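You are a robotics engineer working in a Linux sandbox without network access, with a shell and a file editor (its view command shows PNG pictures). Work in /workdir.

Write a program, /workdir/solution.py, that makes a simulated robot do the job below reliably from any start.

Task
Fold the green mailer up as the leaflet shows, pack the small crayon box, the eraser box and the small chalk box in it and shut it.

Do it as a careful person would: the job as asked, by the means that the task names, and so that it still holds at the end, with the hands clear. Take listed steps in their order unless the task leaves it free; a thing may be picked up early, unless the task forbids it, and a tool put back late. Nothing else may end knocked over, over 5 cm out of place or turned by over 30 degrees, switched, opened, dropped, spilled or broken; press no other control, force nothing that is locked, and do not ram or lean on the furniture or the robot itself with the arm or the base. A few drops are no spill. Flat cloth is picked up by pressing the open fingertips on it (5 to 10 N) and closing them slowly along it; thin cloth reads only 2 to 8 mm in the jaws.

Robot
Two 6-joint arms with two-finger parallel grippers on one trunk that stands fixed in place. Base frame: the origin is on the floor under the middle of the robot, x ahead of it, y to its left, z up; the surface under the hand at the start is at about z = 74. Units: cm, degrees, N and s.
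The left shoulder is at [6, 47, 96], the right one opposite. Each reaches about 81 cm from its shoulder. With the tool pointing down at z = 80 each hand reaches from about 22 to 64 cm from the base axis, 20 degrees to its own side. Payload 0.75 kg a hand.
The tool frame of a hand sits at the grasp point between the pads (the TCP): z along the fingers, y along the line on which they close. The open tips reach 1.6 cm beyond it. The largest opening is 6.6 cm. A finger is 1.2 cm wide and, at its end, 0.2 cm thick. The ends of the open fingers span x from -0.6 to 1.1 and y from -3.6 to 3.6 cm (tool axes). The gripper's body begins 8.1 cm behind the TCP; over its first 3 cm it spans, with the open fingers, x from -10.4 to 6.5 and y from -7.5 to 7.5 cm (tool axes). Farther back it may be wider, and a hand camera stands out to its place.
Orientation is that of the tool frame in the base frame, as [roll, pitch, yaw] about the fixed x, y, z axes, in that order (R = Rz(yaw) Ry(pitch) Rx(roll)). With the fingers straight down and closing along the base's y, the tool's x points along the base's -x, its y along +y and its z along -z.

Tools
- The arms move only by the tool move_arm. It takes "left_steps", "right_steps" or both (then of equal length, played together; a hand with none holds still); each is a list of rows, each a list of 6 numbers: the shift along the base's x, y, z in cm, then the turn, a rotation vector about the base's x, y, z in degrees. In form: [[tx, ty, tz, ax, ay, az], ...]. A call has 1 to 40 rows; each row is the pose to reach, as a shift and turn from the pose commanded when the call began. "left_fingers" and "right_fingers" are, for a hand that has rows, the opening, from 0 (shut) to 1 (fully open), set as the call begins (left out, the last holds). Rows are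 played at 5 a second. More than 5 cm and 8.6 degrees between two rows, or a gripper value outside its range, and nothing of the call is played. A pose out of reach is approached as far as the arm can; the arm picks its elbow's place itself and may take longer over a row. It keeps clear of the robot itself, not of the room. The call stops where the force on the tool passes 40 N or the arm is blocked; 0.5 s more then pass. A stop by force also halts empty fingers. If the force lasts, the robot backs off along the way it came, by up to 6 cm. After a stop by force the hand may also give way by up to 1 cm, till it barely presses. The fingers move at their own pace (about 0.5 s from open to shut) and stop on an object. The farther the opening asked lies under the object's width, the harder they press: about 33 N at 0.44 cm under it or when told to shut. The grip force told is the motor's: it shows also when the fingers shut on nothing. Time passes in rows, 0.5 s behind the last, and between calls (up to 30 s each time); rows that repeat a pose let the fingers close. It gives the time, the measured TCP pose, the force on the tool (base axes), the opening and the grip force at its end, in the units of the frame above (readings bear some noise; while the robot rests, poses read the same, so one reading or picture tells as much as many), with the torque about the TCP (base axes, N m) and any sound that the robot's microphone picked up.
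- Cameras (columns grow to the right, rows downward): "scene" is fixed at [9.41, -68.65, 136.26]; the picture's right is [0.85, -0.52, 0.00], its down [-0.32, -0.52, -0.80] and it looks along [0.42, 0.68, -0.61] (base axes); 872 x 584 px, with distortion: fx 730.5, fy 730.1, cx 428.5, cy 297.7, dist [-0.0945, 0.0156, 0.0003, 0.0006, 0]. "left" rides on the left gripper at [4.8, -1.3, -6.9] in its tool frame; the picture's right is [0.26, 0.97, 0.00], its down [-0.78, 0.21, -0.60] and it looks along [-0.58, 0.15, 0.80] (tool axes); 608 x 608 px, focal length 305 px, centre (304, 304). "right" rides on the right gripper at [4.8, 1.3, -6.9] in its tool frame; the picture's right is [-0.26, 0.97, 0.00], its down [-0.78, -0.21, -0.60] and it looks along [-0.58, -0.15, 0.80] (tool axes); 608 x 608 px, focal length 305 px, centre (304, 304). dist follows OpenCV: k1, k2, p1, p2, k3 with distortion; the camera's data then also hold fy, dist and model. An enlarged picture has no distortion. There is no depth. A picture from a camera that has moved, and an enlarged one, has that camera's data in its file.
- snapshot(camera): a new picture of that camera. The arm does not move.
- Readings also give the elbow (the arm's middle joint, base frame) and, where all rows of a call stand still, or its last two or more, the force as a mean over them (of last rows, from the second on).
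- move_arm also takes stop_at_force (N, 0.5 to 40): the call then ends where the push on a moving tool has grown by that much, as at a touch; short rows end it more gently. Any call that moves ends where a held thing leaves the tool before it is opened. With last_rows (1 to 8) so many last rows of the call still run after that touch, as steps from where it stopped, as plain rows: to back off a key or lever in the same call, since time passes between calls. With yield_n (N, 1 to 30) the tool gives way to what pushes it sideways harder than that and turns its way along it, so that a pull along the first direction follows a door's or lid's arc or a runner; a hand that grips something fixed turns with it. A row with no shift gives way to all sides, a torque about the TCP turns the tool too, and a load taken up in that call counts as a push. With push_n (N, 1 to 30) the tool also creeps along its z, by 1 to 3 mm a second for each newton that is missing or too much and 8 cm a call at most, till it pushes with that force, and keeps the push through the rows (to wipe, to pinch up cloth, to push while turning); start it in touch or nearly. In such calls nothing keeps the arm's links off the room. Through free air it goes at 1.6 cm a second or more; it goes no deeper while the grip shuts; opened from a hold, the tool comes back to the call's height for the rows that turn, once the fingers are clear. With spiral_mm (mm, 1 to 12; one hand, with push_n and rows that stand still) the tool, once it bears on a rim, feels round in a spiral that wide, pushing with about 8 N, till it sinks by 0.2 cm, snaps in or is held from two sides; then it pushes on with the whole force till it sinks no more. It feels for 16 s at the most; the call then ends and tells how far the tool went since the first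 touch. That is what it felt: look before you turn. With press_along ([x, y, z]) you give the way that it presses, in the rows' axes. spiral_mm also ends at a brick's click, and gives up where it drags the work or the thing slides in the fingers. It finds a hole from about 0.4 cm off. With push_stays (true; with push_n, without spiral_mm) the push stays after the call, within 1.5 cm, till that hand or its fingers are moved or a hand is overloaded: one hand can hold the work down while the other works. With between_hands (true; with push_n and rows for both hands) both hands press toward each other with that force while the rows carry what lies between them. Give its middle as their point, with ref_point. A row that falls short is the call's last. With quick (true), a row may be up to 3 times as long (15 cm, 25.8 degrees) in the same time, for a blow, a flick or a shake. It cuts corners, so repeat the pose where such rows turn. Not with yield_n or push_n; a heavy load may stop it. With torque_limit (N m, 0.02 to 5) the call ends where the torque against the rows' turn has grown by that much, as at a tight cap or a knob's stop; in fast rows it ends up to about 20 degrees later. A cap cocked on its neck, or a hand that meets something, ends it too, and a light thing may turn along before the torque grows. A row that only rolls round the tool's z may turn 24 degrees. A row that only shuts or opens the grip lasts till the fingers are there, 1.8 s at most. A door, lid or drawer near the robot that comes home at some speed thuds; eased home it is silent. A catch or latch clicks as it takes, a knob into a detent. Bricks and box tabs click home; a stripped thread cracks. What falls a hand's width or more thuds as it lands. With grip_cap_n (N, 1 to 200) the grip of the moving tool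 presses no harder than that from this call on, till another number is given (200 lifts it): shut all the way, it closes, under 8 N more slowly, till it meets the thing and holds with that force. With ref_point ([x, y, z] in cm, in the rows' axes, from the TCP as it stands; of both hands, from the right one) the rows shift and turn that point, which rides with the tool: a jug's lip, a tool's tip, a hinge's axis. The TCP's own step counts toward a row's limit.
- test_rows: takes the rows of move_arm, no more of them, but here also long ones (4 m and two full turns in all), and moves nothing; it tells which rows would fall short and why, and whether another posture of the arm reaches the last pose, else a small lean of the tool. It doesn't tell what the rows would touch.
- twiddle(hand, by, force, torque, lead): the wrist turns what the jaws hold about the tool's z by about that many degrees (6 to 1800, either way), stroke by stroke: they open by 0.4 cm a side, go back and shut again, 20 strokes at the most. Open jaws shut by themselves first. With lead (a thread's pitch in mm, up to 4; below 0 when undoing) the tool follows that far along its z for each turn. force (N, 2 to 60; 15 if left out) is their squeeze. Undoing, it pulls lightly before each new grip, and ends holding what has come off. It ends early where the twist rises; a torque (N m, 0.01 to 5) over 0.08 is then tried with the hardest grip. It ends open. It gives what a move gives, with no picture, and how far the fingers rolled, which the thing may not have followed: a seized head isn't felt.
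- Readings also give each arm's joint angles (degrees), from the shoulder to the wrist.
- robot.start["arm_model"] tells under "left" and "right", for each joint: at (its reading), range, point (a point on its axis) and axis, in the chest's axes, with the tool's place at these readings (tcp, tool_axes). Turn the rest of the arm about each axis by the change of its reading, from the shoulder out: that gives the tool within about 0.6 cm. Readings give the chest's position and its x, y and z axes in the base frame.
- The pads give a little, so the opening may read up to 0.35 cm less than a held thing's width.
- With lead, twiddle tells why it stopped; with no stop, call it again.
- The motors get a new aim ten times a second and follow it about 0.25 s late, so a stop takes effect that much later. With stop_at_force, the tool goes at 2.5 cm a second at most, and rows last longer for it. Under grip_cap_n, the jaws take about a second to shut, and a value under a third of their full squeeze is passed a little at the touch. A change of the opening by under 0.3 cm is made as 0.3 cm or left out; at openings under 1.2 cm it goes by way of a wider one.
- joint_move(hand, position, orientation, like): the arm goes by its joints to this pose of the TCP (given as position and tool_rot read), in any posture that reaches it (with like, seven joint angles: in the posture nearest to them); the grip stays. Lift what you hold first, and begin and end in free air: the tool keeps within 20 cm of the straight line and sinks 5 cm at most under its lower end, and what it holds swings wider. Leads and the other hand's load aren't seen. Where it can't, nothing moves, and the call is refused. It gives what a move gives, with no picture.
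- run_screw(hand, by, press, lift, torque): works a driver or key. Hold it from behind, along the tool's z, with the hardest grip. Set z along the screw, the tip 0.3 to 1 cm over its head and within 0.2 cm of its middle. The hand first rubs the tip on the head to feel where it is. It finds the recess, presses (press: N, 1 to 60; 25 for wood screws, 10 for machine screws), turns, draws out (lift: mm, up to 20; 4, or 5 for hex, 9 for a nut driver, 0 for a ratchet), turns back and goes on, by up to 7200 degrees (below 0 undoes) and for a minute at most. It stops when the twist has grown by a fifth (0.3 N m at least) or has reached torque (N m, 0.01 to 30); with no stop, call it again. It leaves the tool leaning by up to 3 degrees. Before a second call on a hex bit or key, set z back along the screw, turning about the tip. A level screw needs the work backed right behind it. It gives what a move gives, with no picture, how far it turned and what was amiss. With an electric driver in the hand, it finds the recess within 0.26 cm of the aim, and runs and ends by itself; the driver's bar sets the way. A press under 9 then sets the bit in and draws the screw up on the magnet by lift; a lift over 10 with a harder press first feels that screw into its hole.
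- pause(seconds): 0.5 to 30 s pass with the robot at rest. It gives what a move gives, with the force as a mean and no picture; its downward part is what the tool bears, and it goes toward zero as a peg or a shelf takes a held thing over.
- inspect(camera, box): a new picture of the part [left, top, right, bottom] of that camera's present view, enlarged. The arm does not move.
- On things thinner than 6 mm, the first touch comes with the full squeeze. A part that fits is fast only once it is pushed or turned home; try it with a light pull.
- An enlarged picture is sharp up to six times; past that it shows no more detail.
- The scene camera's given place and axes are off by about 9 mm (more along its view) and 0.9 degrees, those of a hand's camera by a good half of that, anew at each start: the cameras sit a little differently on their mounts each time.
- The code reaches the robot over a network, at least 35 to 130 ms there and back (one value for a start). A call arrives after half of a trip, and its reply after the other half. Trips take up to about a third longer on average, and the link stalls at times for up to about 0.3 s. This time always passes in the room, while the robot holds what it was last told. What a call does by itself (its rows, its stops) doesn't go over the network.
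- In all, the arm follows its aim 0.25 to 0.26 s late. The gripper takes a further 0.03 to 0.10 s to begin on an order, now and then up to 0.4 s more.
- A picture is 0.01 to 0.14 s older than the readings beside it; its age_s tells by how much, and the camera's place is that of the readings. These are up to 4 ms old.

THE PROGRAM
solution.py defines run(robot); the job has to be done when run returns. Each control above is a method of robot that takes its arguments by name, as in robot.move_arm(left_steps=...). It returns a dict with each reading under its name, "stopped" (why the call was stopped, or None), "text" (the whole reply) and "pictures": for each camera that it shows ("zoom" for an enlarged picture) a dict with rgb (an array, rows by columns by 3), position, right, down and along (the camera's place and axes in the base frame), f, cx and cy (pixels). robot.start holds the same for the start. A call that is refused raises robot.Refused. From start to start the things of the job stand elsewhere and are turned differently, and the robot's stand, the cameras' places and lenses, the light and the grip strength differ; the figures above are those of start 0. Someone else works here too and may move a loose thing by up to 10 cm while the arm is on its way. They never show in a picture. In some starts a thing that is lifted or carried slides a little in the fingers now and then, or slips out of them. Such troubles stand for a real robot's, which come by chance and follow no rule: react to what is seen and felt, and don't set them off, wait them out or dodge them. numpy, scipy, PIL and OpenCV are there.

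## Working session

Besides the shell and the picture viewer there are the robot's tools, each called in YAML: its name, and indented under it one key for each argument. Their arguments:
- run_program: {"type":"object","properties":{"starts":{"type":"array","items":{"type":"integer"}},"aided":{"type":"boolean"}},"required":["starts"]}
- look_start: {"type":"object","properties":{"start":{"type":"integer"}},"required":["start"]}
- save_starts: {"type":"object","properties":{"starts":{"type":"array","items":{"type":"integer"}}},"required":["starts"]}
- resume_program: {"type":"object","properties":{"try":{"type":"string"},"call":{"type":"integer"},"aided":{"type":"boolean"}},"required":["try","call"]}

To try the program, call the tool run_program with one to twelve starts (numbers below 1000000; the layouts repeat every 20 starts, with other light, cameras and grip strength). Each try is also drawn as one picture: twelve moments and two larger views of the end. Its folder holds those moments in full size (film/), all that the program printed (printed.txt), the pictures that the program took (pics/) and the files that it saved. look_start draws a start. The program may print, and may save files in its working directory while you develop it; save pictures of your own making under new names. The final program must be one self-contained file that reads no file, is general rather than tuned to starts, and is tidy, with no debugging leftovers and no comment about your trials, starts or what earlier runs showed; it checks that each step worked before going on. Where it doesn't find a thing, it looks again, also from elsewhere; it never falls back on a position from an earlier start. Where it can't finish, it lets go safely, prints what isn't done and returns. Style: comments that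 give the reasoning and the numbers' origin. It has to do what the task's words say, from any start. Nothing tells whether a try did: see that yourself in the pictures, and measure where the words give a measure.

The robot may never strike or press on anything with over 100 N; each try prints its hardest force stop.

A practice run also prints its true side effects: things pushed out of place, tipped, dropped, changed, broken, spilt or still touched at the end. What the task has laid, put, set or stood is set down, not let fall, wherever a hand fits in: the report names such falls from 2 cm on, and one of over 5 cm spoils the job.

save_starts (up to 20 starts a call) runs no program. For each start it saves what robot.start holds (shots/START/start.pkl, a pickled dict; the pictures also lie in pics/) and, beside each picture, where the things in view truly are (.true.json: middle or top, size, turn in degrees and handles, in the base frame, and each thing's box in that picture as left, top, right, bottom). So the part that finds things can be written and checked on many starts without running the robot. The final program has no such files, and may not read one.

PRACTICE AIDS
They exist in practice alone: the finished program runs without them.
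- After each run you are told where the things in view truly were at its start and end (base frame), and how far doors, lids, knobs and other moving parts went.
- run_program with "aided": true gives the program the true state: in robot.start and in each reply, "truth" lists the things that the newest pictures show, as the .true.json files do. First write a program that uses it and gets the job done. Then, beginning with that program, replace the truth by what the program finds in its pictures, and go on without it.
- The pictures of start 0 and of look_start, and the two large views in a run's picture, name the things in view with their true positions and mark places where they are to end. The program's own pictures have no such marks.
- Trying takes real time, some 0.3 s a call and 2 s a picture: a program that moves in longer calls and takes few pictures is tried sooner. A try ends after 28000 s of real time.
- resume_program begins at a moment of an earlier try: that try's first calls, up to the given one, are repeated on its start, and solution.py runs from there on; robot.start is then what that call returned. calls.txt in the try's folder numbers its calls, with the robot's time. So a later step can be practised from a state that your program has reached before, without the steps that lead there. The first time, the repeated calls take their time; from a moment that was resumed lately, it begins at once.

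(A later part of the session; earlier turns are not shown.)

```bash
cd /workdir; wc -l src/*.py dev/*.py; cat solution.py; cat src/a_geometry.py src/b_mailer.py
```

```text
  138 src/a_geometry.py
  100 src/b_mailer.py
  227 src/c_vision.py
  132 src/d_hands.py
   82 src/e_rig.py
   67 src/f_survey.py
   48 src/g_work.py
   67 src/h_fold.py
   19 dev/cal1.py
   33 dev/cal2.py
   11 dev/col.py
   41 dev/dv.py
   39 dev/ex.py
   36 dev/fing.py
   21 dev/fing2.py
   60 dev/fit.py
   31 dev/kin.py
   23 dev/lag.py
   20 dev/lay.py
   40 dev/lib0.py
   77 dev/model.py
   16 dev/mont.py
   22 dev/rect.py
   36 dev/rect2.py
   78 dev/shape.py
   13 dev/t_find.py
   14 dev/top.py
   27 dev/top2.py
   16 dev/vw.py
 1534 total
import sys; sys.path.insert(0,'/workdir/dev')
from ex import *
def run(robot):
    rig=begin(robot,'037',212)
    F=lambda x,z,w=6.6,lean=0,yaw=0: side_finger('right',x,z,w,-1,lean,yaw,-1.5)
    rig.go({'right':F(6.0,2.6,3.9)},fingers={'right':3.9},step=1); R_(rig,'3.9')
    rig.go({'right':F(5.8,5.5,3.9)},step=1); R_(rig,'up')
    rig.go({'right':F(5.8,7.0,3.9)},step=1); R_(rig,'up')
    rig.go({'right':F(5.8,5.0,3.9)},step=1); R_(rig,'down')
    rig.go({'right':F(6.0,2.6,3.9)},step=1); R_(rig,'down')
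    rig.go({'right':F(7.3,2.4,2.4)},fingers={'right':2.4},step=1); R_(rig,'2.4')
    rig.go({'right':F(8.0,2.4,1.7)},fingers={'right':1.7},step=1); R_(rig,'1.7')
    rig.go({'right':F(8.0,1.2,1.7)},step=1); R_(rig,'drag')
    rig.go({'right':F(8.5,1.2,0.95)},fingers={'right':0},step=1,rest=4); R_(rig,'shut')
    rig.go({'right':F(8.5,0.3,0.95)},step=1); R_(rig,'drag')
    rig.go({'right':F(8.5,1.0,0.95)},fingers={'right':3},rest=2); R_(rig,'open')
    rig.go({'right':F(8.5,4,0.95)}); R_(rig,'up')
import cv2
import numpy as np
from scipy.ndimage import map_coordinates
from scipy.optimize import least_squares

# ----------------------------------------------------------------------------------------------
# Poses (cm, degrees) and the arms' kinematics
# ----------------------------------------------------------------------------------------------

TABLE = 74.0
SIDE = {"left": 1, "right": -1}
OTHER = {"left": "right", "right": "left"}
FULL_OPENING = 6.6


def vec(*x):
    return np.array(x, float)


def unit(v):
    v = np.asarray(v, float)
    return v / (np.linalg.norm(v) + 1e-12)


def rot(v):
    return cv2.Rodrigues(np.radians(np.asarray(v, float)))[0]


def rotvec(R):
    """Rotation vector in degrees (OpenCV's own rounds small turns to nothing)."""
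    v = vec(R[2, 1] - R[1, 2], R[0, 2] - R[2, 0], R[1, 0] - R[0, 1]) / 2
    s, c = np.linalg.norm(v), (np.trace(R) - 1) / 2
    if c < -0.99:
        return np.degrees(cv2.Rodrigues(R)[0].ravel())
    return np.degrees(v * (np.arctan2(s, c) / s if s > 1e-9 else 1.0))


def rx(a):
    return rot([a, 0, 0])


def ry(a):
    return rot([0, a, 0])


def rz(a):
    return rot([0, 0, a])


def wrap(a):
    return (a + 180) % 360 - 180


def sin(a):
    return np.sin(np.radians(a))


def cos(a):
    return np.cos(np.radians(a))


class Pose:
    """A place p and axes R; `a @ b` chains poses, `a(points)` carries points over."""

    def __init__(self, p=(0, 0, 0), R=None):
        self.p = np.array(p, float)
        self.R = np.eye(3) if R is None else R

    def __matmul__(self, other):
        return Pose(self.p + self.R @ other.p, self.R @ other.R)

    def __call__(self, points):
        return np.asarray(points, float) @ self.R.T + self.p

    def inv(self):
        return Pose(-self.R.T @ self.p, self.R.T)

    def shifted(self, *d):
        return Pose(self.p + np.ravel(d), self.R)

    def toward(self, other, t):
        return Pose(self.p + t * (other.p - self.p), rot(t * rotvec(other.R @ self.R.T)) @ self.R)

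    def gap(self, other):
        return np.linalg.norm(other.p - self.p), np.linalg.norm(rotvec(other.R @ self.R.T))

    @property
    def yaw(self):
        return np.degrees(np.arctan2(self.R[1, 0], self.R[0, 0]))


def nudge(x):
    return Pose(x[:3], rot(x[3:6]))


DOWN = np.diag([-1.0, 1.0, -1.0])

# Link lengths and joint ranges are those of robot.start["arm_model"]: the upper arm goes 30 cm up
# and 6 cm ahead, the forearm is 30 cm long, the TCP lies 20 cm beyond the wrist.
UPPER_ARM = vec(6, 0, 30)
FOREARM, HAND = 30.0, 20.0
TOOL_AXES = ry(90)


def shoulder(side):
    return vec(6, 47 * SIDE[side], 96)


def forward(side, q):
    """TCP pose for the six joint angles; the left arm's yaw and roll joints are mirrored."""
    m = -SIDE[side]
    R = rz(m * q[0]) @ ry(q[1])
    p = shoulder(side) + R @ UPPER_ARM
    R = R @ ry(q[2] - 90) @ rx(m * q[3])
    p = p + R[:, 0] * FOREARM
    R = R @ ry(q[4]) @ rx(m * q[5])
    return Pose(p + R[:, 0] * HAND, R @ TOOL_AXES)


def wrist_distance(side, pose):
    return np.linalg.norm(pose.p - HAND * pose.R[:, 2] - shoulder(side))


def inverse(side, pose):
    """Joint angles for a TCP pose, elbow up and wrist bent downward; stretched if out of reach."""
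    m = -SIDE[side]
    w = pose.p - HAND * pose.R[:, 2] - shoulder(side)
    a, d = np.linalg.norm(UPPER_ARM), np.linalg.norm(w)
    crank = np.degrees(np.arctan2(UPPER_ARM[0], UPPER_ARM[2]))
    at_shoulder = np.degrees(np.arccos(np.clip((a * a + d * d - FOREARM ** 2) / (2 * a * d), -1, 1)))
    at_elbow = np.degrees(np.arccos(np.clip((a * a + FOREARM ** 2 - d * d) / (2 * a * FOREARM), -1, 1)))
    q0 = np.degrees(np.arctan2(w[1], w[0]))
    q1 = 90 - np.degrees(np.arctan2(w[2], np.hypot(w[0], w[1]))) - at_shoulder - crank
    q2 = 180 - at_elbow + crank
    W = (rz(q0) @ ry(q1 + q2 - 90)).T @ pose.R @ TOOL_AXES.T
    q3, q4, q5 = np.degrees([np.arctan2(W[1, 0], -W[2, 0]), np.arccos(np.clip(W[0, 0], -1, 1)),
                             np.arctan2(W[0, 1], W[0, 2])])
    return vec(m * q0, q1, q2, m * q3, q4, m * q5)
from a_geometry import *

# ----------------------------------------------------------------------------------------------
# The mailer: rigid panels on creases
# ----------------------------------------------------------------------------------------------
# The die cut was measured on rectified pictures of the flat blank. Mailer axes: origin in the
# middle of the bottom, x to the right, y toward the lid, z up. L and R are the sides x < 0, x > 0.

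CARD = 0.28


def die_cut():
    panels = {}

    def add(name, parent, pivot, axis, outline):
        a = np.array(outline, float)
        if np.sum(a[:, 0] * np.roll(a[:, 1], -1) - a[:, 1] * np.roll(a[:, 0], -1)) < 0:
            a = a[::-1]
        panels[name] = dict(parent=parent, pivot=vec(*pivot, 0), axis=vec(*axis, 0), outline=a)

    def both(half):
        return half + [(-x, y) for x, y in half[::-1] if x]

    add("bottom", None, (0, 0), (1, 0), both([(9.3, -5.15), (9.3, 5.15)]))
    add("front", "bottom", (0, -5.15), (-1, 0),
        both([(0, -9.78), (0.6, -9.93), (1.0, -10.35), (1.12, -10.84), (9.0, -10.84), (9.0, -5.15)]))
    add("back", "bottom", (0, 5.15), (1, 0), both([(9.0, 5.15), (9.0, 10.96)]))
    add("lid", "back", (0, 10.96), (1, 0), both([(8.26, 10.96), (8.26, 20.93)]))
    add("tuck", "lid", (0, 20.93), (1, 0),
        both([(7.78, 20.93), (7.78, 23.9), (7.62, 24.7), (7.2, 25.38), (6.48, 25.9), (5.65, 26.07)]))
    ear = [(9.0, 5.47), (13.33, 5.47), (13.73, 5.9), (13.73, 9.08), (11.27, 10.52), (9.0, 10.66)]
    wing = [(8.26, 11.24), (9.0, 11.33), (9.82, 11.67), (10.56, 12.18), (11.51, 13.11), (12.56, 14.51),
            (13.14, 15.47), (13.14, 18.5), (8.26, 20.25)]
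    for end, s in (("L", -1), ("R", 1)):
        for name, parent, outline in (
                ("earF", "front", [(x, -y) for x, y in ear]),
                ("earB", "back", ear),
                ("outer", "bottom", [(9.3, -5.15), (10, -5.27), (15.14, -5.27), (15.14, 5.27), (10, 5.27), (9.3, 5.15)]),
                ("top", "outer" + end, [(15.14, -4.85), (15.81, -4.83), (15.81, 4.83), (15.14, 4.85)]),
                ("inner", "top" + end, [(15.81, -4.83), (21.35, -4.54), (21.35, 4.54), (15.81, 4.83)]),
                ("wing", "lid", wing)):
            add(name + end, parent, (s * outline[0][0], 0), (0, -s), [(s * x, y) for x, y in outline])
    return panels


PANELS = die_cut()
NAMES = list(PANELS)


def folded(angles):
    """For each panel, the pose that takes its flat coordinates to the mailer's at these crease angles."""
    poses = {}
    for name, panel in PANELS.items():
        R = rot(panel["axis"] * angles.get(name, 0.0))
        turn = Pose(panel["pivot"] - R @ panel["pivot"], R)
        poses[name] = poses[panel["parent"]] @ turn if panel["parent"] else turn
    return poses


def within(outline, xy):
    x, y = xy[:, :1], xy[:, 1:2]
    a, b = outline, np.roll(outline, -1, 0)
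    crossing = (b[:, 0] - a[:, 0]) * (y - a[:, 1]) / (b[:, 1] - a[:, 1] + 1e-12) + a[:, 0]
    return (((a[:, 1] > y) != (b[:, 1] > y)) & (x < crossing)).sum(1) % 2 == 1


def ray_hits(poses, eye, rays):
    """How far along each ray (1 = its end) each panel is met; inf where it is missed."""
    hits = np.full((len(rays), len(NAMES)), np.inf)
    for i, name in enumerate(NAMES):
        o, d = poses[name].inv()(eye), rays @ poses[name].R
        s = -o[2] / np.where(np.abs(d[:, 2]) < 1e-9, 1e-9, d[:, 2])
        met = (s > 0) & within(PANELS[name]["outline"], o[:2] + s[:, None] * d[:, :2])
        hits[met, i] = s[met]
    return hits


def edge_samples(step):
    """Rows of (panel number, x, y, direction) along all panel edges."""
    rows = []
    for i, name in enumerate(NAMES):
        a = PANELS[name]["outline"]
        for p, q in zip(a, np.roll(a, -1, 0)):
            n = int(round(np.linalg.norm(q - p) / step))
            rows += [[i, *(p + (q - p) * (k + 0.5) / n), *unit(q - p)] for k in range(n)]
    return np.array(rows)


def carried_by():
    """[i, j] is true where crease j moves panel i."""
    table = np.zeros((len(NAMES), len(NAMES)), bool)
    for i, name in enumerate(NAMES):
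        while PANELS[name]["parent"]:
            table[i, NAMES.index(name)] = True
            name = PANELS[name]["parent"]
    return table


EDGES = edge_samples(0.4)
CARRIED = carried_by()
```

```bash
cd /workdir; cat src/d_hands.py src/e_rig.py src/g_work.py src/h_fold.py
```

```text
from c_vision import *

# ----------------------------------------------------------------------------------------------
# The hands: where they truly are, and how to get them where they should be
# ----------------------------------------------------------------------------------------------
# All planning is done for the "tip" pose: the tool's axes, with the origin in the middle between
# the very ends of the fingers.

NOMINAL_TIP = Pose((0.35, 0, 1.7))

# Standard deviations of what differs anew at each start: joint zeros (degrees), the arm's foot and
# the camera's mount (cm, degrees).
ERROR_SPREAD = np.r_[[1.0, 1.0, 1.0, 2.5, 2.5, 3.0], [0.6] * 3, [0.4] * 3, [0.6] * 3, [0.6] * 3]


def give(side, q):
    """How far each joint sags under the arm's weight, and how far friction makes it trail its command
    (degrees; fitted to commands and readings). The shoulder's grow with the arm's overhang."""
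    overhang = np.linalg.norm((forward(side, q)((0, 0, -11)) - shoulder(side))[:2]) / 50
    return vec(0, 1.4 * overhang, 0.41, 0, 0, 0), vec(0.34, 0.06 + 0.7 * overhang, 0.46, 0.13, 0.1, 0.32)


class Hand:
    """Commands lead the joints by what they sag and trail. The commanded pose, which the robot doesn't
    tell, and a factor on the friction are learnt from the readings."""

    def __init__(self, side, reply):
        self.side = side
        self.errors = np.zeros(len(ERROR_SPREAD))
        self.take(reply)
        self.mount = self.reading.inv() @ View(reply["pictures"][side]).pose
        self.tip_in_camera = self.mount.inv() @ NOMINAL_TIP
        self.friction = 1.0
        self.doubt = np.diag([0] * 6 + [0.2]) ** 2
        self.halted()

    def take(self, reply):
        roll, pitch, yaw = reply[self.side + "_tool_rot"]
        self.reading = Pose(reply[self.side + "_position"], rz(yaw) @ ry(pitch) @ rx(roll))
        self.joints = inverse(self.side, self.reading)
        self.opening = reply[self.side + "_grip_width"]
        self.force = vec(*reply.get(self.side + "_mean force", reply[self.side + "_force"]))

    def foot(self, errors):
        at = Pose(shoulder(self.side))
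        return at @ nudge(errors[6:12]) @ at.inv()

    def camera_at(self, joints, errors=None):
        e = self.errors if errors is None else errors
        return self.foot(e) @ forward(self.side, joints + e[:6]) @ self.mount @ nudge(e[12:])

    @property
    def tip(self):
        return self.camera_at(self.joints) @ self.tip_in_camera

    def tool_for(self, tip):
        return self.foot(self.errors).inv() @ tip @ (self.mount @ nudge(self.errors[12:]) @ self.tip_in_camera).inv()

    def joints_for(self, tip):
        return inverse(self.side, self.tool_for(tip)) - self.errors[:6]

    def swing(self, start, goal):
        """Waypoints on the way that the joints take by themselves: it turns the wrist the way that it can."""
        a, b = self.joints_for(start), self.joints_for(goal)
        n = 1 + int(np.abs(b - a).max() / 30)
        return [Pose(start.toward(goal, k / n).p, (self.camera_at(a + (b - a) * k / n) @ self.tip_in_camera).R)
                for k in range(1, n + 1)]

    def reaches(self, tip):
        """Short of the stretched elbow (60.6 cm), of the straight wrist and of the rolls' stops."""
        q = self.joints_for(tip)
        return wrist_distance(self.side, self.tool_for(tip)) < 59 and q[1] < 66 and 12 < q[4] < 122 and max(abs(q[3]), abs(q[5])) < 170

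    def rows(self, tips):
        """The rows of a call that takes the tip through `tips`, which count as commanded from now on."""
        before, first, rows = self.joints_for(self.aim), self.command, []
        for tip in tips:
            q = self.joints_for(tip)
            sag, play = give(self.side, q)
            self.lead = np.clip(self.lead + (q - before) / 0.08, -1, 1)
            self.command = forward(self.side, q - sag + self.lead * play * self.friction)
            rows.append([*map(float, self.command.p - first.p), *map(float, rotvec(self.command.R @ first.R.T))])
            before = q
        way = vec(1, 0.3) @ self.aim.gap(tips[-1])
        self.doubt += np.diag(vec(1, 1, 1.5, 2, 2, 2, 0.2) * (0.025 + 0.002 * way)) ** 2
        self.aim = tips[-1]
        return rows

    def learn(self):
        """At rest in free air: a Kalman step on how far the reading is from the expected one."""
        def apart(a, b):
            return np.r_[a.p - b.p, rotvec(b.R.T @ a.R)]

        q = self.joints_for(self.aim)
        sag, play = give(self.side, q)
        expected = forward(self.side, q)
        H = np.c_[np.eye(6), apart(forward(self.side, q - np.trunc(self.lead) * play), expected)]
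        gain = self.doubt @ H.T @ np.linalg.inv(H @ self.doubt @ H.T + np.diag([0.07] * 3 + [0.25] * 3) ** 2)
        x = gain @ apart(self.reading, expected)
        self.doubt -= gain @ H @ self.doubt
        self.command = Pose(self.command.p + x[:3], self.command.R @ rot(x[3:6]))
        self.friction = np.clip(self.friction + x[6], 0.5, 1.6)
        self.aim = self.tip

    def halted(self):
        """After a stop the command is anchored anew, about where the hand has got to."""
        self.command, self.aim, self.lead = self.reading, self.tip, np.zeros(6)
        self.doubt += np.diag([0.7] * 3 + [1.0] * 3 + [0]) ** 2


def calibrate(hands, sightings, blank):
    """Least squares for both arms' errors and the blank's pose. A sighting is (side, joint readings,
    the camera's pose over the blank as the picture gives it, weights of that pose)."""
    n = len(ERROR_SPREAD)
    sides = list(hands)

    def split(x):
        return {s: x[3 + i * n:3 + (i + 1) * n] for i, s in enumerate(sides)}

    def misfit(x):
        errors, over = split(x), on_table(*x[:3]).inv()
        out = [e / ERROR_SPREAD for e in errors.values()]
        for side, joints, seen, weights in sightings:
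            camera = over @ hands[side].camera_at(joints, errors[side])
            out.append(weights @ np.r_[camera.p - seen.p, rotvec(camera.R @ seen.R.T)])
        return np.concatenate(out)

    start = np.r_[blank.p[:2], blank.yaw, np.concatenate([hands[s].errors for s in sides])]
    result = least_squares(misfit, start, loss="soft_l1", f_scale=2.0, max_nfev=25)
    for side, errors in split(result.x).items():
        hands[side].errors = errors
    return on_table(*result.x[:3]), result.fun[2 * n:].reshape(-1, 6)
from d_hands import *

# ----------------------------------------------------------------------------------------------
# Moving and looking
# ----------------------------------------------------------------------------------------------


class Trouble(Exception):
    """A step did not work."""


def attitude(along, camera_side):
    """Tool axes with the fingers pointing `along` and the hand's camera toward `camera_side`."""
    z = unit(along)
    x = unit(np.asarray(camera_side, float) - z * (z @ np.asarray(camera_side, float)))
    return np.c_[x, np.cross(z, x), z]


def strides(length, step, first, last):
    """Shares of a leg done after each row. A path ends slowly, or the joints would coast on."""
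    for n in range(1, 1000):
        k = np.arange(n)
        d = np.min([np.full(n, step), 1.2 + 1.2 * k if first else k + step, 0.35 + 0.7 * k[::-1] if last else k + step], 0)
        if d.sum() >= length:
            return np.cumsum(d) / d.sum()


class Rig:
    def __init__(self, robot):
        self.robot = robot
        self.hands = {side: Hand(side, robot.start) for side in SIDE}

    def call(self, name, **arguments):
        reply = getattr(self.robot, name)(**arguments)
        if "left_position" in reply:
            for hand in self.hands.values():
                hand.take(reply)
        return reply

    def move(self, paths, fingers=None, step=4.0, free=False, rest=0, **options):
        """Takes the hands' tips through their waypoints ({side: [poses]}, equally many) at `step` cm a
        row, then lets `rest` rows pass. `free` says that they end touching nothing. False if stopped."""
        self.robot.save()
        paths = {s: [self.hands[s].aim] + (p if isinstance(p, list) else [p]) for s, p in paths.items()}
        tips = {s: [] for s in paths}
        legs = len(next(iter(paths.values()))) - 1
        for k in range(legs):
            # A row may go 5 cm or turn 8.6 degrees.
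            length = np.max([p[k].gap(p[k + 1]) * vec(1, 5 / 8.6) for p in paths.values()])
            for s, p in paths.items():
                tips[s] += [p[k].toward(p[k + 1], t) for t in strides(length, step, k == 0, k == legs - 1)]
        tips = {s: t + t[-1:] * rest for s, t in tips.items()}
        grips = {s + "_fingers": float(np.clip(w / FULL_OPENING, 0, 1)) for s, w in (fingers or {}).items()}
        for i in range(0, len(next(iter(tips.values()))), 40):
            rows = {s + "_steps": self.hands[s].rows(t[i:i + 40]) for s, t in tips.items()}
            reply = self.call("move_arm", **rows, **grips, **options)
            if reply["stopped"] or "out of reach" in reply["text"]:
                for s in SIDE if reply["stopped"] else paths:
                    self.hands[s].halted()
                return False
        for s in paths if free is True else free or ():
            self.hands[s].learn()
        return True

    def settle(self, goals, within=0.08, **options):
        """Moves in free air, and corrects till the readings put each tip that near its goal."""
        for _ in range(4):
            if not self.move(goals, free=True, **options):
                return False
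            goals = {s: p[-1] if isinstance(p, list) else p for s, p in goals.items()}
            goals = {s: p for s, p in goals.items() if self.hands[s].tip.gap(p)[0] > within}
            options = {}
            if not goals:
                break
        return True

    def view(self, camera):
        view = View(self.call("snapshot", camera=camera)["pictures"][camera])
        if camera in self.hands:
            hand = self.hands[camera]
            view.pose = hand.camera_at(hand.joints)
        return view
from f_survey import *

# ----------------------------------------------------------------------------------------------
# Working on the mailer: all poses from here on are in the mailer's axes
# ----------------------------------------------------------------------------------------------

# Fingers straight down, named by the side that the hand's camera is on.
CAM_LEFT, CAM_FRONT, CAM_RIGHT, CAM_BACK = (rz(a) @ DOWN for a in (0, 90, 180, -90))


def finger_at(point, R, opening, outward):
    """Tip pose that puts the inner edge of one fingertip on `point`: that of the finger on the `outward` side."""
    y = R[:, 1] * np.sign(R[:, 1] @ np.asarray(outward, float))
    return Pose(np.asarray(point, float) - y * opening / 2, R)


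def swung(name, angle):
    """The pose of a panel that is turned on its crease, all others lying flat."""
    return folded({name: angle})[name]


class Work(Rig):
    def __init__(self, robot):
        super().__init__(robot)
        self.box, self.angles = None, {}

    def go(self, paths, fingers=None, **options):
        paths = {s: [self.box @ p for p in (path if isinstance(path, list) else [path])] for s, path in paths.items()}
        return self.move(paths, fingers, **options)

    def swing(self, side, start, goal):
        return [self.box.inv() @ p for p in self.hands[side].swing(self.box @ start, self.box @ goal)]

    def via(self, side, home, goal):
        """Waypoints to `goal` that do all turning at the place `home`."""
        start = Pose(home, self.at(side).R)
        return [start] + self.swing(side, start, Pose(home, goal.R)) + [goal]

    def at(self, side):
        return self.box.inv() @ self.hands[side].aim

    def look(self, cameras, creases=None, doubt=(0.6, 2.0)):
        views = [self.view(c) for c in cameras]
        fit = Fit(views, self.box, self.angles, (doubt[0], doubt[0], 0.01, 0.01, 0.01, doubt[1]), (0.1, 0.2), creases)
        log("look", fit.support, fit.expected, "moved", self.box.inv()(fit.pose.p)[:2], wrap(fit.pose.yaw - self.box.yaw), "to", fit.pose.p[:2], fit.pose.yaw,
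            {n: (round(fit.angles[n]), round(s, 1)) for n, s in fit.crease_sd.items()})
        self.box, self.angles = on_table(*fit.pose.p[:2], fit.pose.yaw), fit.angles
        return fit
from g_work import *

# ----------------------------------------------------------------------------------------------
# Ears and side walls: one hand holds the front wall, the other works at its own end
# ----------------------------------------------------------------------------------------------
# Poses are written for the right hand and mirrored for the left.

END = {"left": "L", "right": "R"}


def sided(side, pose):
    if side == "right":
        return pose
    mirror = np.diag([-1.0, 1, 1])
    return Pose(mirror @ pose.p, mirror @ pose.R @ np.diag([1.0, -1, 1]))


def backed(pose, distance):
    return pose @ Pose((0, 0, -distance))


def wall_grip(side, angle, x=3.5, lean=28):
    return sided(side, swung("front", angle) @ Pose((x, -5.15 - 2.6, 0), rx(90) @ ry(lean) @ CAM_LEFT))


def ear_push(side, wall, wall_angle, angle, yaw, lean, height):
    toward, ear = (1, "earBR") if wall == "back" else (-1, "earFR")
    point = folded({wall: wall_angle, ear: angle})[ear]((9 + 3.7, toward * (5.15 + height), -0.55))
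    return sided(side, Pose(point, rz(toward * yaw) @ ry(lean) @ CAM_RIGHT))


def side_finger(side, x, z, opening, outward, lean, yaw=0, y=-2.2):
    return sided(side, finger_at((x, y, z), rz(yaw) @ ry(lean) @ CAM_BACK, opening, (outward, 0, 0)))


def home(side):
    return (20 * -SIDE[side], -3, 11)


def hold(work, side):
    work.go({side: work.via(side, home(side), backed(wall_grip(side, 84), 7))}, {side: 3.0}, free=True)
    work.look([side], {"front": 5, "back": 5})
    work.go({side: wall_grip(side, work.angles["front"])}, step=2, free=True)
    work.go({side: work.at(side)}, {side: 0}, rest=3)
    work.go({side: wall_grip(side, 84).shifted(0, 0, -0.6)}, step=1)
    work.angles["front"] = 84


def let_go(work, side):
    grip = wall_grip(side, 85)
    work.go({side: grip}, step=1)
    work.go({side: [grip, backed(grip, 7), Pose(home(side), grip.R)]}, {side: 3.0}, step=2, free=True)


EAR_PATHS = {"back": (50, 1.3, ((-25, 15), (0, 15), (45, 10), (90, 0), (115, -6), (136, -12))),
             "front": (30, 2.3, ((-25, 10), (0, 10), (45, 5), (90, 0), (115, 0), (134, 0)))}


def fold_ears(work, side):
    for wall, (lean, height, path) in EAR_PATHS.items():
        path = [ear_push(side, wall, work.angles[wall], *k, lean, height) for k in path]
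        work.go({side: work.via(side, home(side), backed(path[0], 6)) + path[:1]}, {side: 0}, free=True)
        work.go({side: path[1:]}, step=1.5, rest=20)
        R_(work, "pushed", "lr")
        work.go({side: path[4:1:-1] + [backed(path[2], 8)]}, step=1.5, free=True)
        R_(work, "back", "lr")
        work.angles["ear" + wall[0].upper() + END[side]] = 76
```

```bash
cd /workdir; cat src/c_vision.py src/f_survey.py
```

```text
from b_mailer import *

# ----------------------------------------------------------------------------------------------
# Pictures
# ----------------------------------------------------------------------------------------------


class View:
    """A picture with its camera's pose (x right, y down, z ahead)."""

    def __init__(self, picture):
        u, _, v = np.linalg.svd(np.array([picture["right"], picture["down"], picture["along"]], float).T)
        self.pose = Pose(picture["position"], u @ v)
        self.f = vec(picture["f"], picture.get("fy", picture["f"]))
        self.centre = vec(picture["cx"], picture["cy"]) - 0.5
        self.dist = picture.get("dist")
        self.rgb = np.asarray(picture["rgb"])
        # The log ratio of green to the larger other colour is about 0.4 on the card and about 0 on
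        # the table in any light; the 12 grey levels keep the grain of dark parts out of it.
        soft = cv2.GaussianBlur(self.rgb.astype(np.float32), (0, 0), 0.7)
        self.green = np.log((soft[..., 1] + 12) / (np.maximum(soft[..., 0], soft[..., 2]) + 12))
        self.bright = soft.max(2)
        self.not_green = self.rgb[..., ::2].mean(2, dtype=np.float32)

    def depth(self, points):
        return (points - self.pose.p) @ self.pose.R[:, 2]

    def project(self, points):
        d = (points - self.pose.p) @ self.pose.R
        xy = d[..., :2] / np.maximum(d[..., 2:], 1e-3)
        if self.dist is not None:
            r2 = np.minimum(np.sum(xy * xy, -1, keepdims=True), 1.5)
            xy = xy * (1 + self.dist[0] * r2 + self.dist[1] * r2 * r2)
        return xy * self.f + self.centre

    def shows(self, points, rim=4):
        uv = self.project(points)
        size = vec(*self.rgb.shape[1::-1])
        return (self.depth(points) > 2) & np.all((uv > rim) & (uv < size - 1 - rim), -1)


def sample(image, uv, outside=0.0):
    return map_coordinates(image, [uv[..., 1], uv[..., 0]], order=1, cval=outside)


def sharpest_rise(image, uv, normal, offset):
    """Sub-pixel place of the rise in `image` within 2.5 px of the offset along the normal."""
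    e = np.arange(-2.5, 2.6, 0.5)
    profile = sample(image, uv[:, None] + (offset[:, None] + e)[..., None] * normal[:, None])
    rise = np.maximum(np.diff(profile, axis=1), 0) ** 2 + 1e-6
    return offset + rise @ (e[1:] - 0.25) / rise.sum(1)


def contour(view, poses):
    """Points on the panels' edges as the view sees them: panel, place, pixel, outward normal in the
    picture, and how far along the ray just outside of the edge another panel lies (1 = at the edge)."""
    panel = EDGES[:, 0].astype(int)
    R = np.array([poses[n].R for n in NAMES])[panel]
    P = np.einsum("nij,nj->ni", R[:, :, :2], EDGES[:, 1:3]) + np.array([poses[n].p for n in NAMES])[panel]
    along = np.einsum("nij,nj->ni", R[:, :, :2], EDGES[:, 3:5])
    out = np.cross(along, P - view.pose.p)
    out *= (np.sign(np.sum(out * np.cross(along, R[:, :, 2]), 1)) / np.linalg.norm(out, axis=1))[:, None]
    P = P + R[:, :, 2] * (CARD / 2 * np.sign(np.sum(out * R[:, :, 2], 1)))[:, None]
    seen = view.shows(P)
    panel, P, along, out = panel[seen], P[seen], along[seen], out[seen]
    uv = view.project(P)
    normal = (view.project(P + 0.01 * along) - uv)[:, ::-1] * [1, -1]
    outward = np.sign(np.sum(normal * (view.project(P + 0.01 * out) - uv), 1))
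    normal *= (outward / (np.linalg.norm(normal, axis=1) + 1e-12))[:, None]
    hits = ray_hits(poses, view.pose.p, P + 0.3 * out - view.pose.p)
    hits[np.arange(len(P)), panel] = np.inf
    return panel, P, uv, normal, hits.min(1, initial=np.inf)


def seek_outline(view, uv, normal, reach):
    """Offsets along the normals to where green gives way to something lit that is not green.
    Dark things don't count: they may be a finger in front of the card."""
    step = 0.5 if reach < 8 else 1.0
    s = np.arange(-reach - 4, reach + 4.01, step)
    k = int(3 / step)
    line = uv[:, None] + s[None, :, None] * normal[:, None]
    green, bright = sample(view.green, line), sample(view.bright, line)
    card = np.cumsum(np.clip((green - 0.1) / 0.15, 0, 1), 1)
    behind = np.cumsum(np.clip((0.25 - green) / 0.15, 0, 1) * np.clip((bright - 45) / 25, 0, 1), 1)
    j = np.arange(k, len(s) - k - 1)
    score = np.minimum(card[:, j] - card[:, j - k], behind[:, j + k] - behind[:, j]) / k
    best = np.argmax(score - 0.3 * np.abs(s[j]) / reach, 1)
    found = score[np.arange(len(uv)), best] > 0.6
    return sharpest_rise(view.not_green, uv, normal, s[j][best] + step / 2), found


class Fit:
    """Draws the model onto the green outline in some views, by Gauss-Newton steps with a narrowing search.
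    Unknown are the mailer's pose, a correction of each camera and the named creases; the `doubt`s
    are their standard deviations beforehand (cm, degrees)."""

    def __init__(self, views, pose, angles, doubt, camera_doubt, crease_doubt=None, reaches=(24, 16, 10, 6, 4, 3)):
        self.views, self.pose, self.angles = views, pose, dict(angles)
        self.creases = list(crease_doubt or {})
        spread = np.r_[doubt, np.tile(np.repeat(camera_doubt, 3), len(views)), [crease_doubt[n] for n in self.creases]]
        prior = np.diag(1 / spread ** 2)
        x = np.zeros(len(spread))
        for reach in reaches:
            J, r, self.panel, self.expected = self.measure(reach)
            scale = max(0.7, reach / 5)
            dx = np.zeros(len(x))
            for widen in (3, 2, 1, 1, 1):
                # Neighbouring edge points share their errors, so each counts as twice as noisy.
                w = 1 / (1 + ((r - J @ dx) / (scale * widen)) ** 2) / (2 * scale) ** 2
                information = (J * w[:, None]).T @ J + prior
                dx = np.linalg.solve(information, J.T @ (w * r) - prior @ x)
            x += dx
            self.apply(dx)
        self.covariance = np.linalg.inv(information)
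        self.panel = self.panel[np.abs(r - J @ dx) < 1.5]
        self.support = len(self.panel)
        sd = np.sqrt(np.diag(self.covariance))
        self.pose_sd = sd[:6]
        self.crease_sd = dict(zip(self.creases, sd[len(sd) - len(self.creases):]))

    def measure(self, reach):
        poses = {n: self.pose @ p for n, p in folded(self.angles).items()}
        first_crease = 6 + 6 * len(self.views)
        rows, offsets, panels, expected = [], [], [], 0
        for k, view in enumerate(self.views):
            panel, P, uv, normal, behind = contour(view, poses)
            offset, found = seek_outline(view, uv, normal, reach)
            use = found & np.isinf(behind)
            expected += np.isinf(behind).sum()
            panel, P, uv, normal = panel[use], P[use], uv[use], normal[use]
            G = np.stack([np.sum((view.project(P + 0.01 * e) - uv) * normal, 1) / 0.01 for e in np.eye(3)], 1)
            J = np.zeros((len(P), first_crease + len(self.creases)))
            J[:, :6] = np.c_[G, np.radians(np.cross(P - self.pose.p, G))]
            J[:, 6 + 6 * k:12 + 6 * k] = -np.c_[G, np.radians(np.cross(P - view.pose.p, G))]
            for i, name in enumerate(self.creases):
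                swing = np.cross(poses[name].R @ PANELS[name]["axis"], P - poses[name](PANELS[name]["pivot"]))
                J[:, first_crease + i] = CARRIED[panel, NAMES.index(name)] * np.radians(np.sum(swing * G, 1))
            rows.append(J)
            offsets.append(offset[use])
            panels.append(panel)
        return np.vstack(rows), np.concatenate(offsets), np.concatenate(panels), expected

    def apply(self, dx):
        def moved(pose, d):
            return Pose(pose.p + d[:3], rot(d[3:6]) @ pose.R)

        self.pose = moved(self.pose, dx)
        for k, view in enumerate(self.views):
            view.pose = moved(view.pose, dx[6 + 6 * k:])
        for name, d in zip(self.creases, dx[6 + 6 * len(self.views):]):
            self.angles[name] = self.angles.get(name, 0.0) + d


def on_table(x, y, yaw):
    return Pose((x, y, TABLE + CARD / 2), rz(yaw))


def find_blank(views):
    """Coarse pose of the flat blank and the share of it that was seen: the green of the views, laid on
    a 0.5 cm map of the table, is matched with the die cut at every 4 degrees."""
    cell, x0, y0, half = 0.5, -15.0, -85.0, 56
    Y, X = np.meshgrid(np.arange(y0, 75, cell), np.arange(x0, 100, cell))
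    P = np.stack([X, Y, np.full_like(X, TABLE + CARD)], -1)
    vote, seen = np.zeros(X.shape), np.zeros(X.shape)
    for view in views:
        uv, shown = view.project(P), view.shows(P)
        card = shown & (sample(view.green, uv) > 0.22)
        bare = shown & ~card & (sample(view.bright, uv) > 70)
        vote += 1.0 * card - 1.0 * bare
        seen += card
    vote = np.clip(vote, -1, 1).astype(np.float32)
    best = (-np.inf,)
    for yaw in range(-180, 180, 4):
        shape = np.zeros((2 * half + 1, 2 * half + 1), np.uint8)
        for panel in PANELS.values():
            corners = (panel["outline"] @ rz(yaw)[:2, :2].T / cell + half)[:, ::-1]
            cv2.fillPoly(shape, [np.round(corners * 16).astype(np.int32)], 1, shift=4)
        rim = cv2.dilate(shape, np.ones((9, 9), np.uint8)) - shape
        _, score, _, (j, i) = cv2.minMaxLoc(cv2.matchTemplate(vote, shape - np.float32(0.5) * rim, cv2.TM_CCORR))
        if score > best[0]:
            share = np.mean(seen[i:i + len(shape), j:j + len(shape)][shape > 0] > 0)
            best = (score, on_table(x0 + (i + half) * cell, y0 + (j + half) * cell, yaw), share)
    return best[1:]


def find_fingertips(views, tip, opening):
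    """Corrects `tip`, the fingertips' pose in a hand camera's frame, on the open fingers' outline.
    The fingers are what stays dark in all views while the room behind them changes."""
    view = views[0]
    image = np.max([v.bright for v in views], 0)
    table = np.median(image[:200])
    t = np.linspace(0.15, 0.9, 14)[:, None]
    points, along, middle = [], [], []
    for s in (-1, 1):
        # Outline edges of a finger, triangulated from pictures at several openings: the 1 cm wide
        # end, and the first 2 cm of the inner far edge and of the outer near edge.
        for a, b in (((0.5, 0, 0), (-0.5, 0, 0)), ((-0.5, 0, 0), (-1.28, 0.21, -2)), ((0.46, 0.09, 0), (0.83, 0.94, -2))):
            a, b = ((vec(*c) + [0, opening / 2, 0]) * [1, s, 1] for c in (a, b))
            points.append(a + t * (b - a))
            along.append(np.tile(unit(b - a), (len(t), 1)))
            middle.append(np.tile(vec(0, s * (opening / 2 + 0.3), -1.2), (len(t), 1)))
    points, along, middle = np.vstack(points), np.vstack(along), np.vstack(middle)

    def pixels(pose, P):
        d = pose(P)
        return d[:, :2] / d[:, 2:] * view.f + view.centre

    x = np.zeros(6)
    for reach in (18, 12, 8, 5, 3):
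        pose = tip @ nudge(x)
        uv = pixels(pose, points)
        normal = (pixels(pose, points + 0.01 * along) - uv)[:, ::-1] * [1, -1]
        normal *= (np.sign(np.sum(normal * (uv - pixels(pose, middle)), 1)) / np.linalg.norm(normal, axis=1))[:, None]
        s = np.arange(-reach - 3, reach + 3.1)
        lit = np.clip((sample(image, uv[:, None] + s[None, :, None] * normal[:, None]) / table - 0.4) / 0.3, 0, 1)
        rise = lit[:, 4:] - lit[:, :-4]
        best = np.argmax(rise - 0.3 * np.abs(s[2:-2]) / reach, 1)
        found = rise[np.arange(len(uv)), best] > 0.5
        edge = uv + sharpest_rise(image, uv, normal, s[2:-2][best])[:, None] * normal

        def misfit(x):
            off = np.sum((pixels(tip @ nudge(x), points) - edge) * normal, 1)[found]
            return np.r_[off / max(1.0, reach / 5), x[:3] / 1.0, x[3:] / 0.4]

        result = least_squares(misfit, x, loss="soft_l1")
        x = result.x
    return tip @ nudge(x), np.sum(np.abs(result.fun[:-6]) < 1.5) / len(points)
from e_rig import *

# ----------------------------------------------------------------------------------------------
# Finding the blank, and learning the arms' errors on it
# ----------------------------------------------------------------------------------------------

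FLAT_DOUBT = (2, 2, 0.01, 0.01, 0.01, 3)


def park(side):
    """High up and out of the other arm's way."""
    return Pose((27, 33 * SIDE[side], 102), DOWN)


def survey_poses(hand, centre):
    """Views of the blank that work all three wrist joints: (turn about the vertical, lean toward the
    hand's own side, lean toward the robot, height)."""
    s = SIDE[hand.side]
    for turn, lean, back, height in ((0, 10, 0, 22), (-45, 15, -15, 15), (-90, 30, 0, 14), (-20, 50, -10, 12),
                                     (0, 30, 25, 14), (45, 25, 10, 12), (90, 25, 0, 14), (30, 15, -15, 17)):
        for more in range(0, 40, 3):
            R = rx(-s * min(lean + more, 55)) @ ry(-back) @ rz(s * turn) @ DOWN
            sight = R @ (-0.35, 0, 0.93)
            p = centre + sight / sight[2] * height + (0, 0.4 * s * more, 0)
            pose = Pose((np.clip(p[0], 27, 44), *p[1:]), R)
            if hand.reaches(pose):
                yield pose
                break


def sight_blank(view, blank, doubt):
    """The camera's pose over the blank, and its weights; None if too little of the outline fits."""
    fit = Fit([view], blank, {}, [1e-3] * 6, doubt, reaches=(48, 32, 24, 16, 10, 6, 4, 3) if doubt[1] > 1 else (16, 10, 6, 4, 3))
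    if fit.support < max(60, 0.4 * fit.expected):
        return None
    turn = np.kron(np.eye(2), blank.R.T)
    # What the arm's model leaves unexplained is about 0.05 cm and 0.1 degrees.
    covariance = turn @ fit.covariance[6:12, 6:12] @ turn.T + np.diag([0.05] * 3 + [0.1] * 3) ** 2
    return blank.inv() @ view.pose, np.linalg.inv(np.linalg.cholesky(covariance))


def survey(rig):
    """Returns the blank's pose; the hands then know their errors."""
    rig.move({s: [rig.hands[s].aim.shifted(0, 0, max(0, 100 - rig.hands[s].aim.p[2])), park(s)] for s in SIDE},
             fingers=dict.fromkeys(SIDE, FULL_OPENING), free=True)
    views = [View(p) for p in rig.robot.start["pictures"].values()] + [rig.view("scene")]
    blank, share = find_blank(views)
    if share < 0.5:
        raise Trouble("the flat mailer was not found")
    sightings = []
    for side in ("right", "left"):
        hand, views = rig.hands[side], []
        for pose in list(survey_poses(hand, blank((0, 4, 0)))):
            rig.move({side: pose}, free=True)
            views.append(rig.view(side))
            known = sum(s[0] == side for s in sightings)
            seen = sight_blank(views[-1], blank, (2, 4) if known < 3 else (0.7, 1))
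            if seen:
                sightings.append((side, hand.joints, *seen))
                blank, misfit = calibrate(rig.hands, sightings, blank)
            hand.aim = hand.tip
        hand.tip_in_camera, share = find_fingertips(views, (hand.mount @ nudge(hand.errors[12:])).inv() @ NOMINAL_TIP, hand.opening)
        hand.aim = hand.tip
        log(side, "views", len(views), sum(s[0] == side for s in sightings), "fingers", share, (hand.mount @ nudge(hand.errors[12:]) @ hand.tip_in_camera).p, "errors", hand.errors)
        rig.move({side: park(side)}, free=True)
    log("blank", blank.p, blank.yaw, "misfit", np.sqrt(np.mean(misfit ** 2, 1)))
    return blank
```

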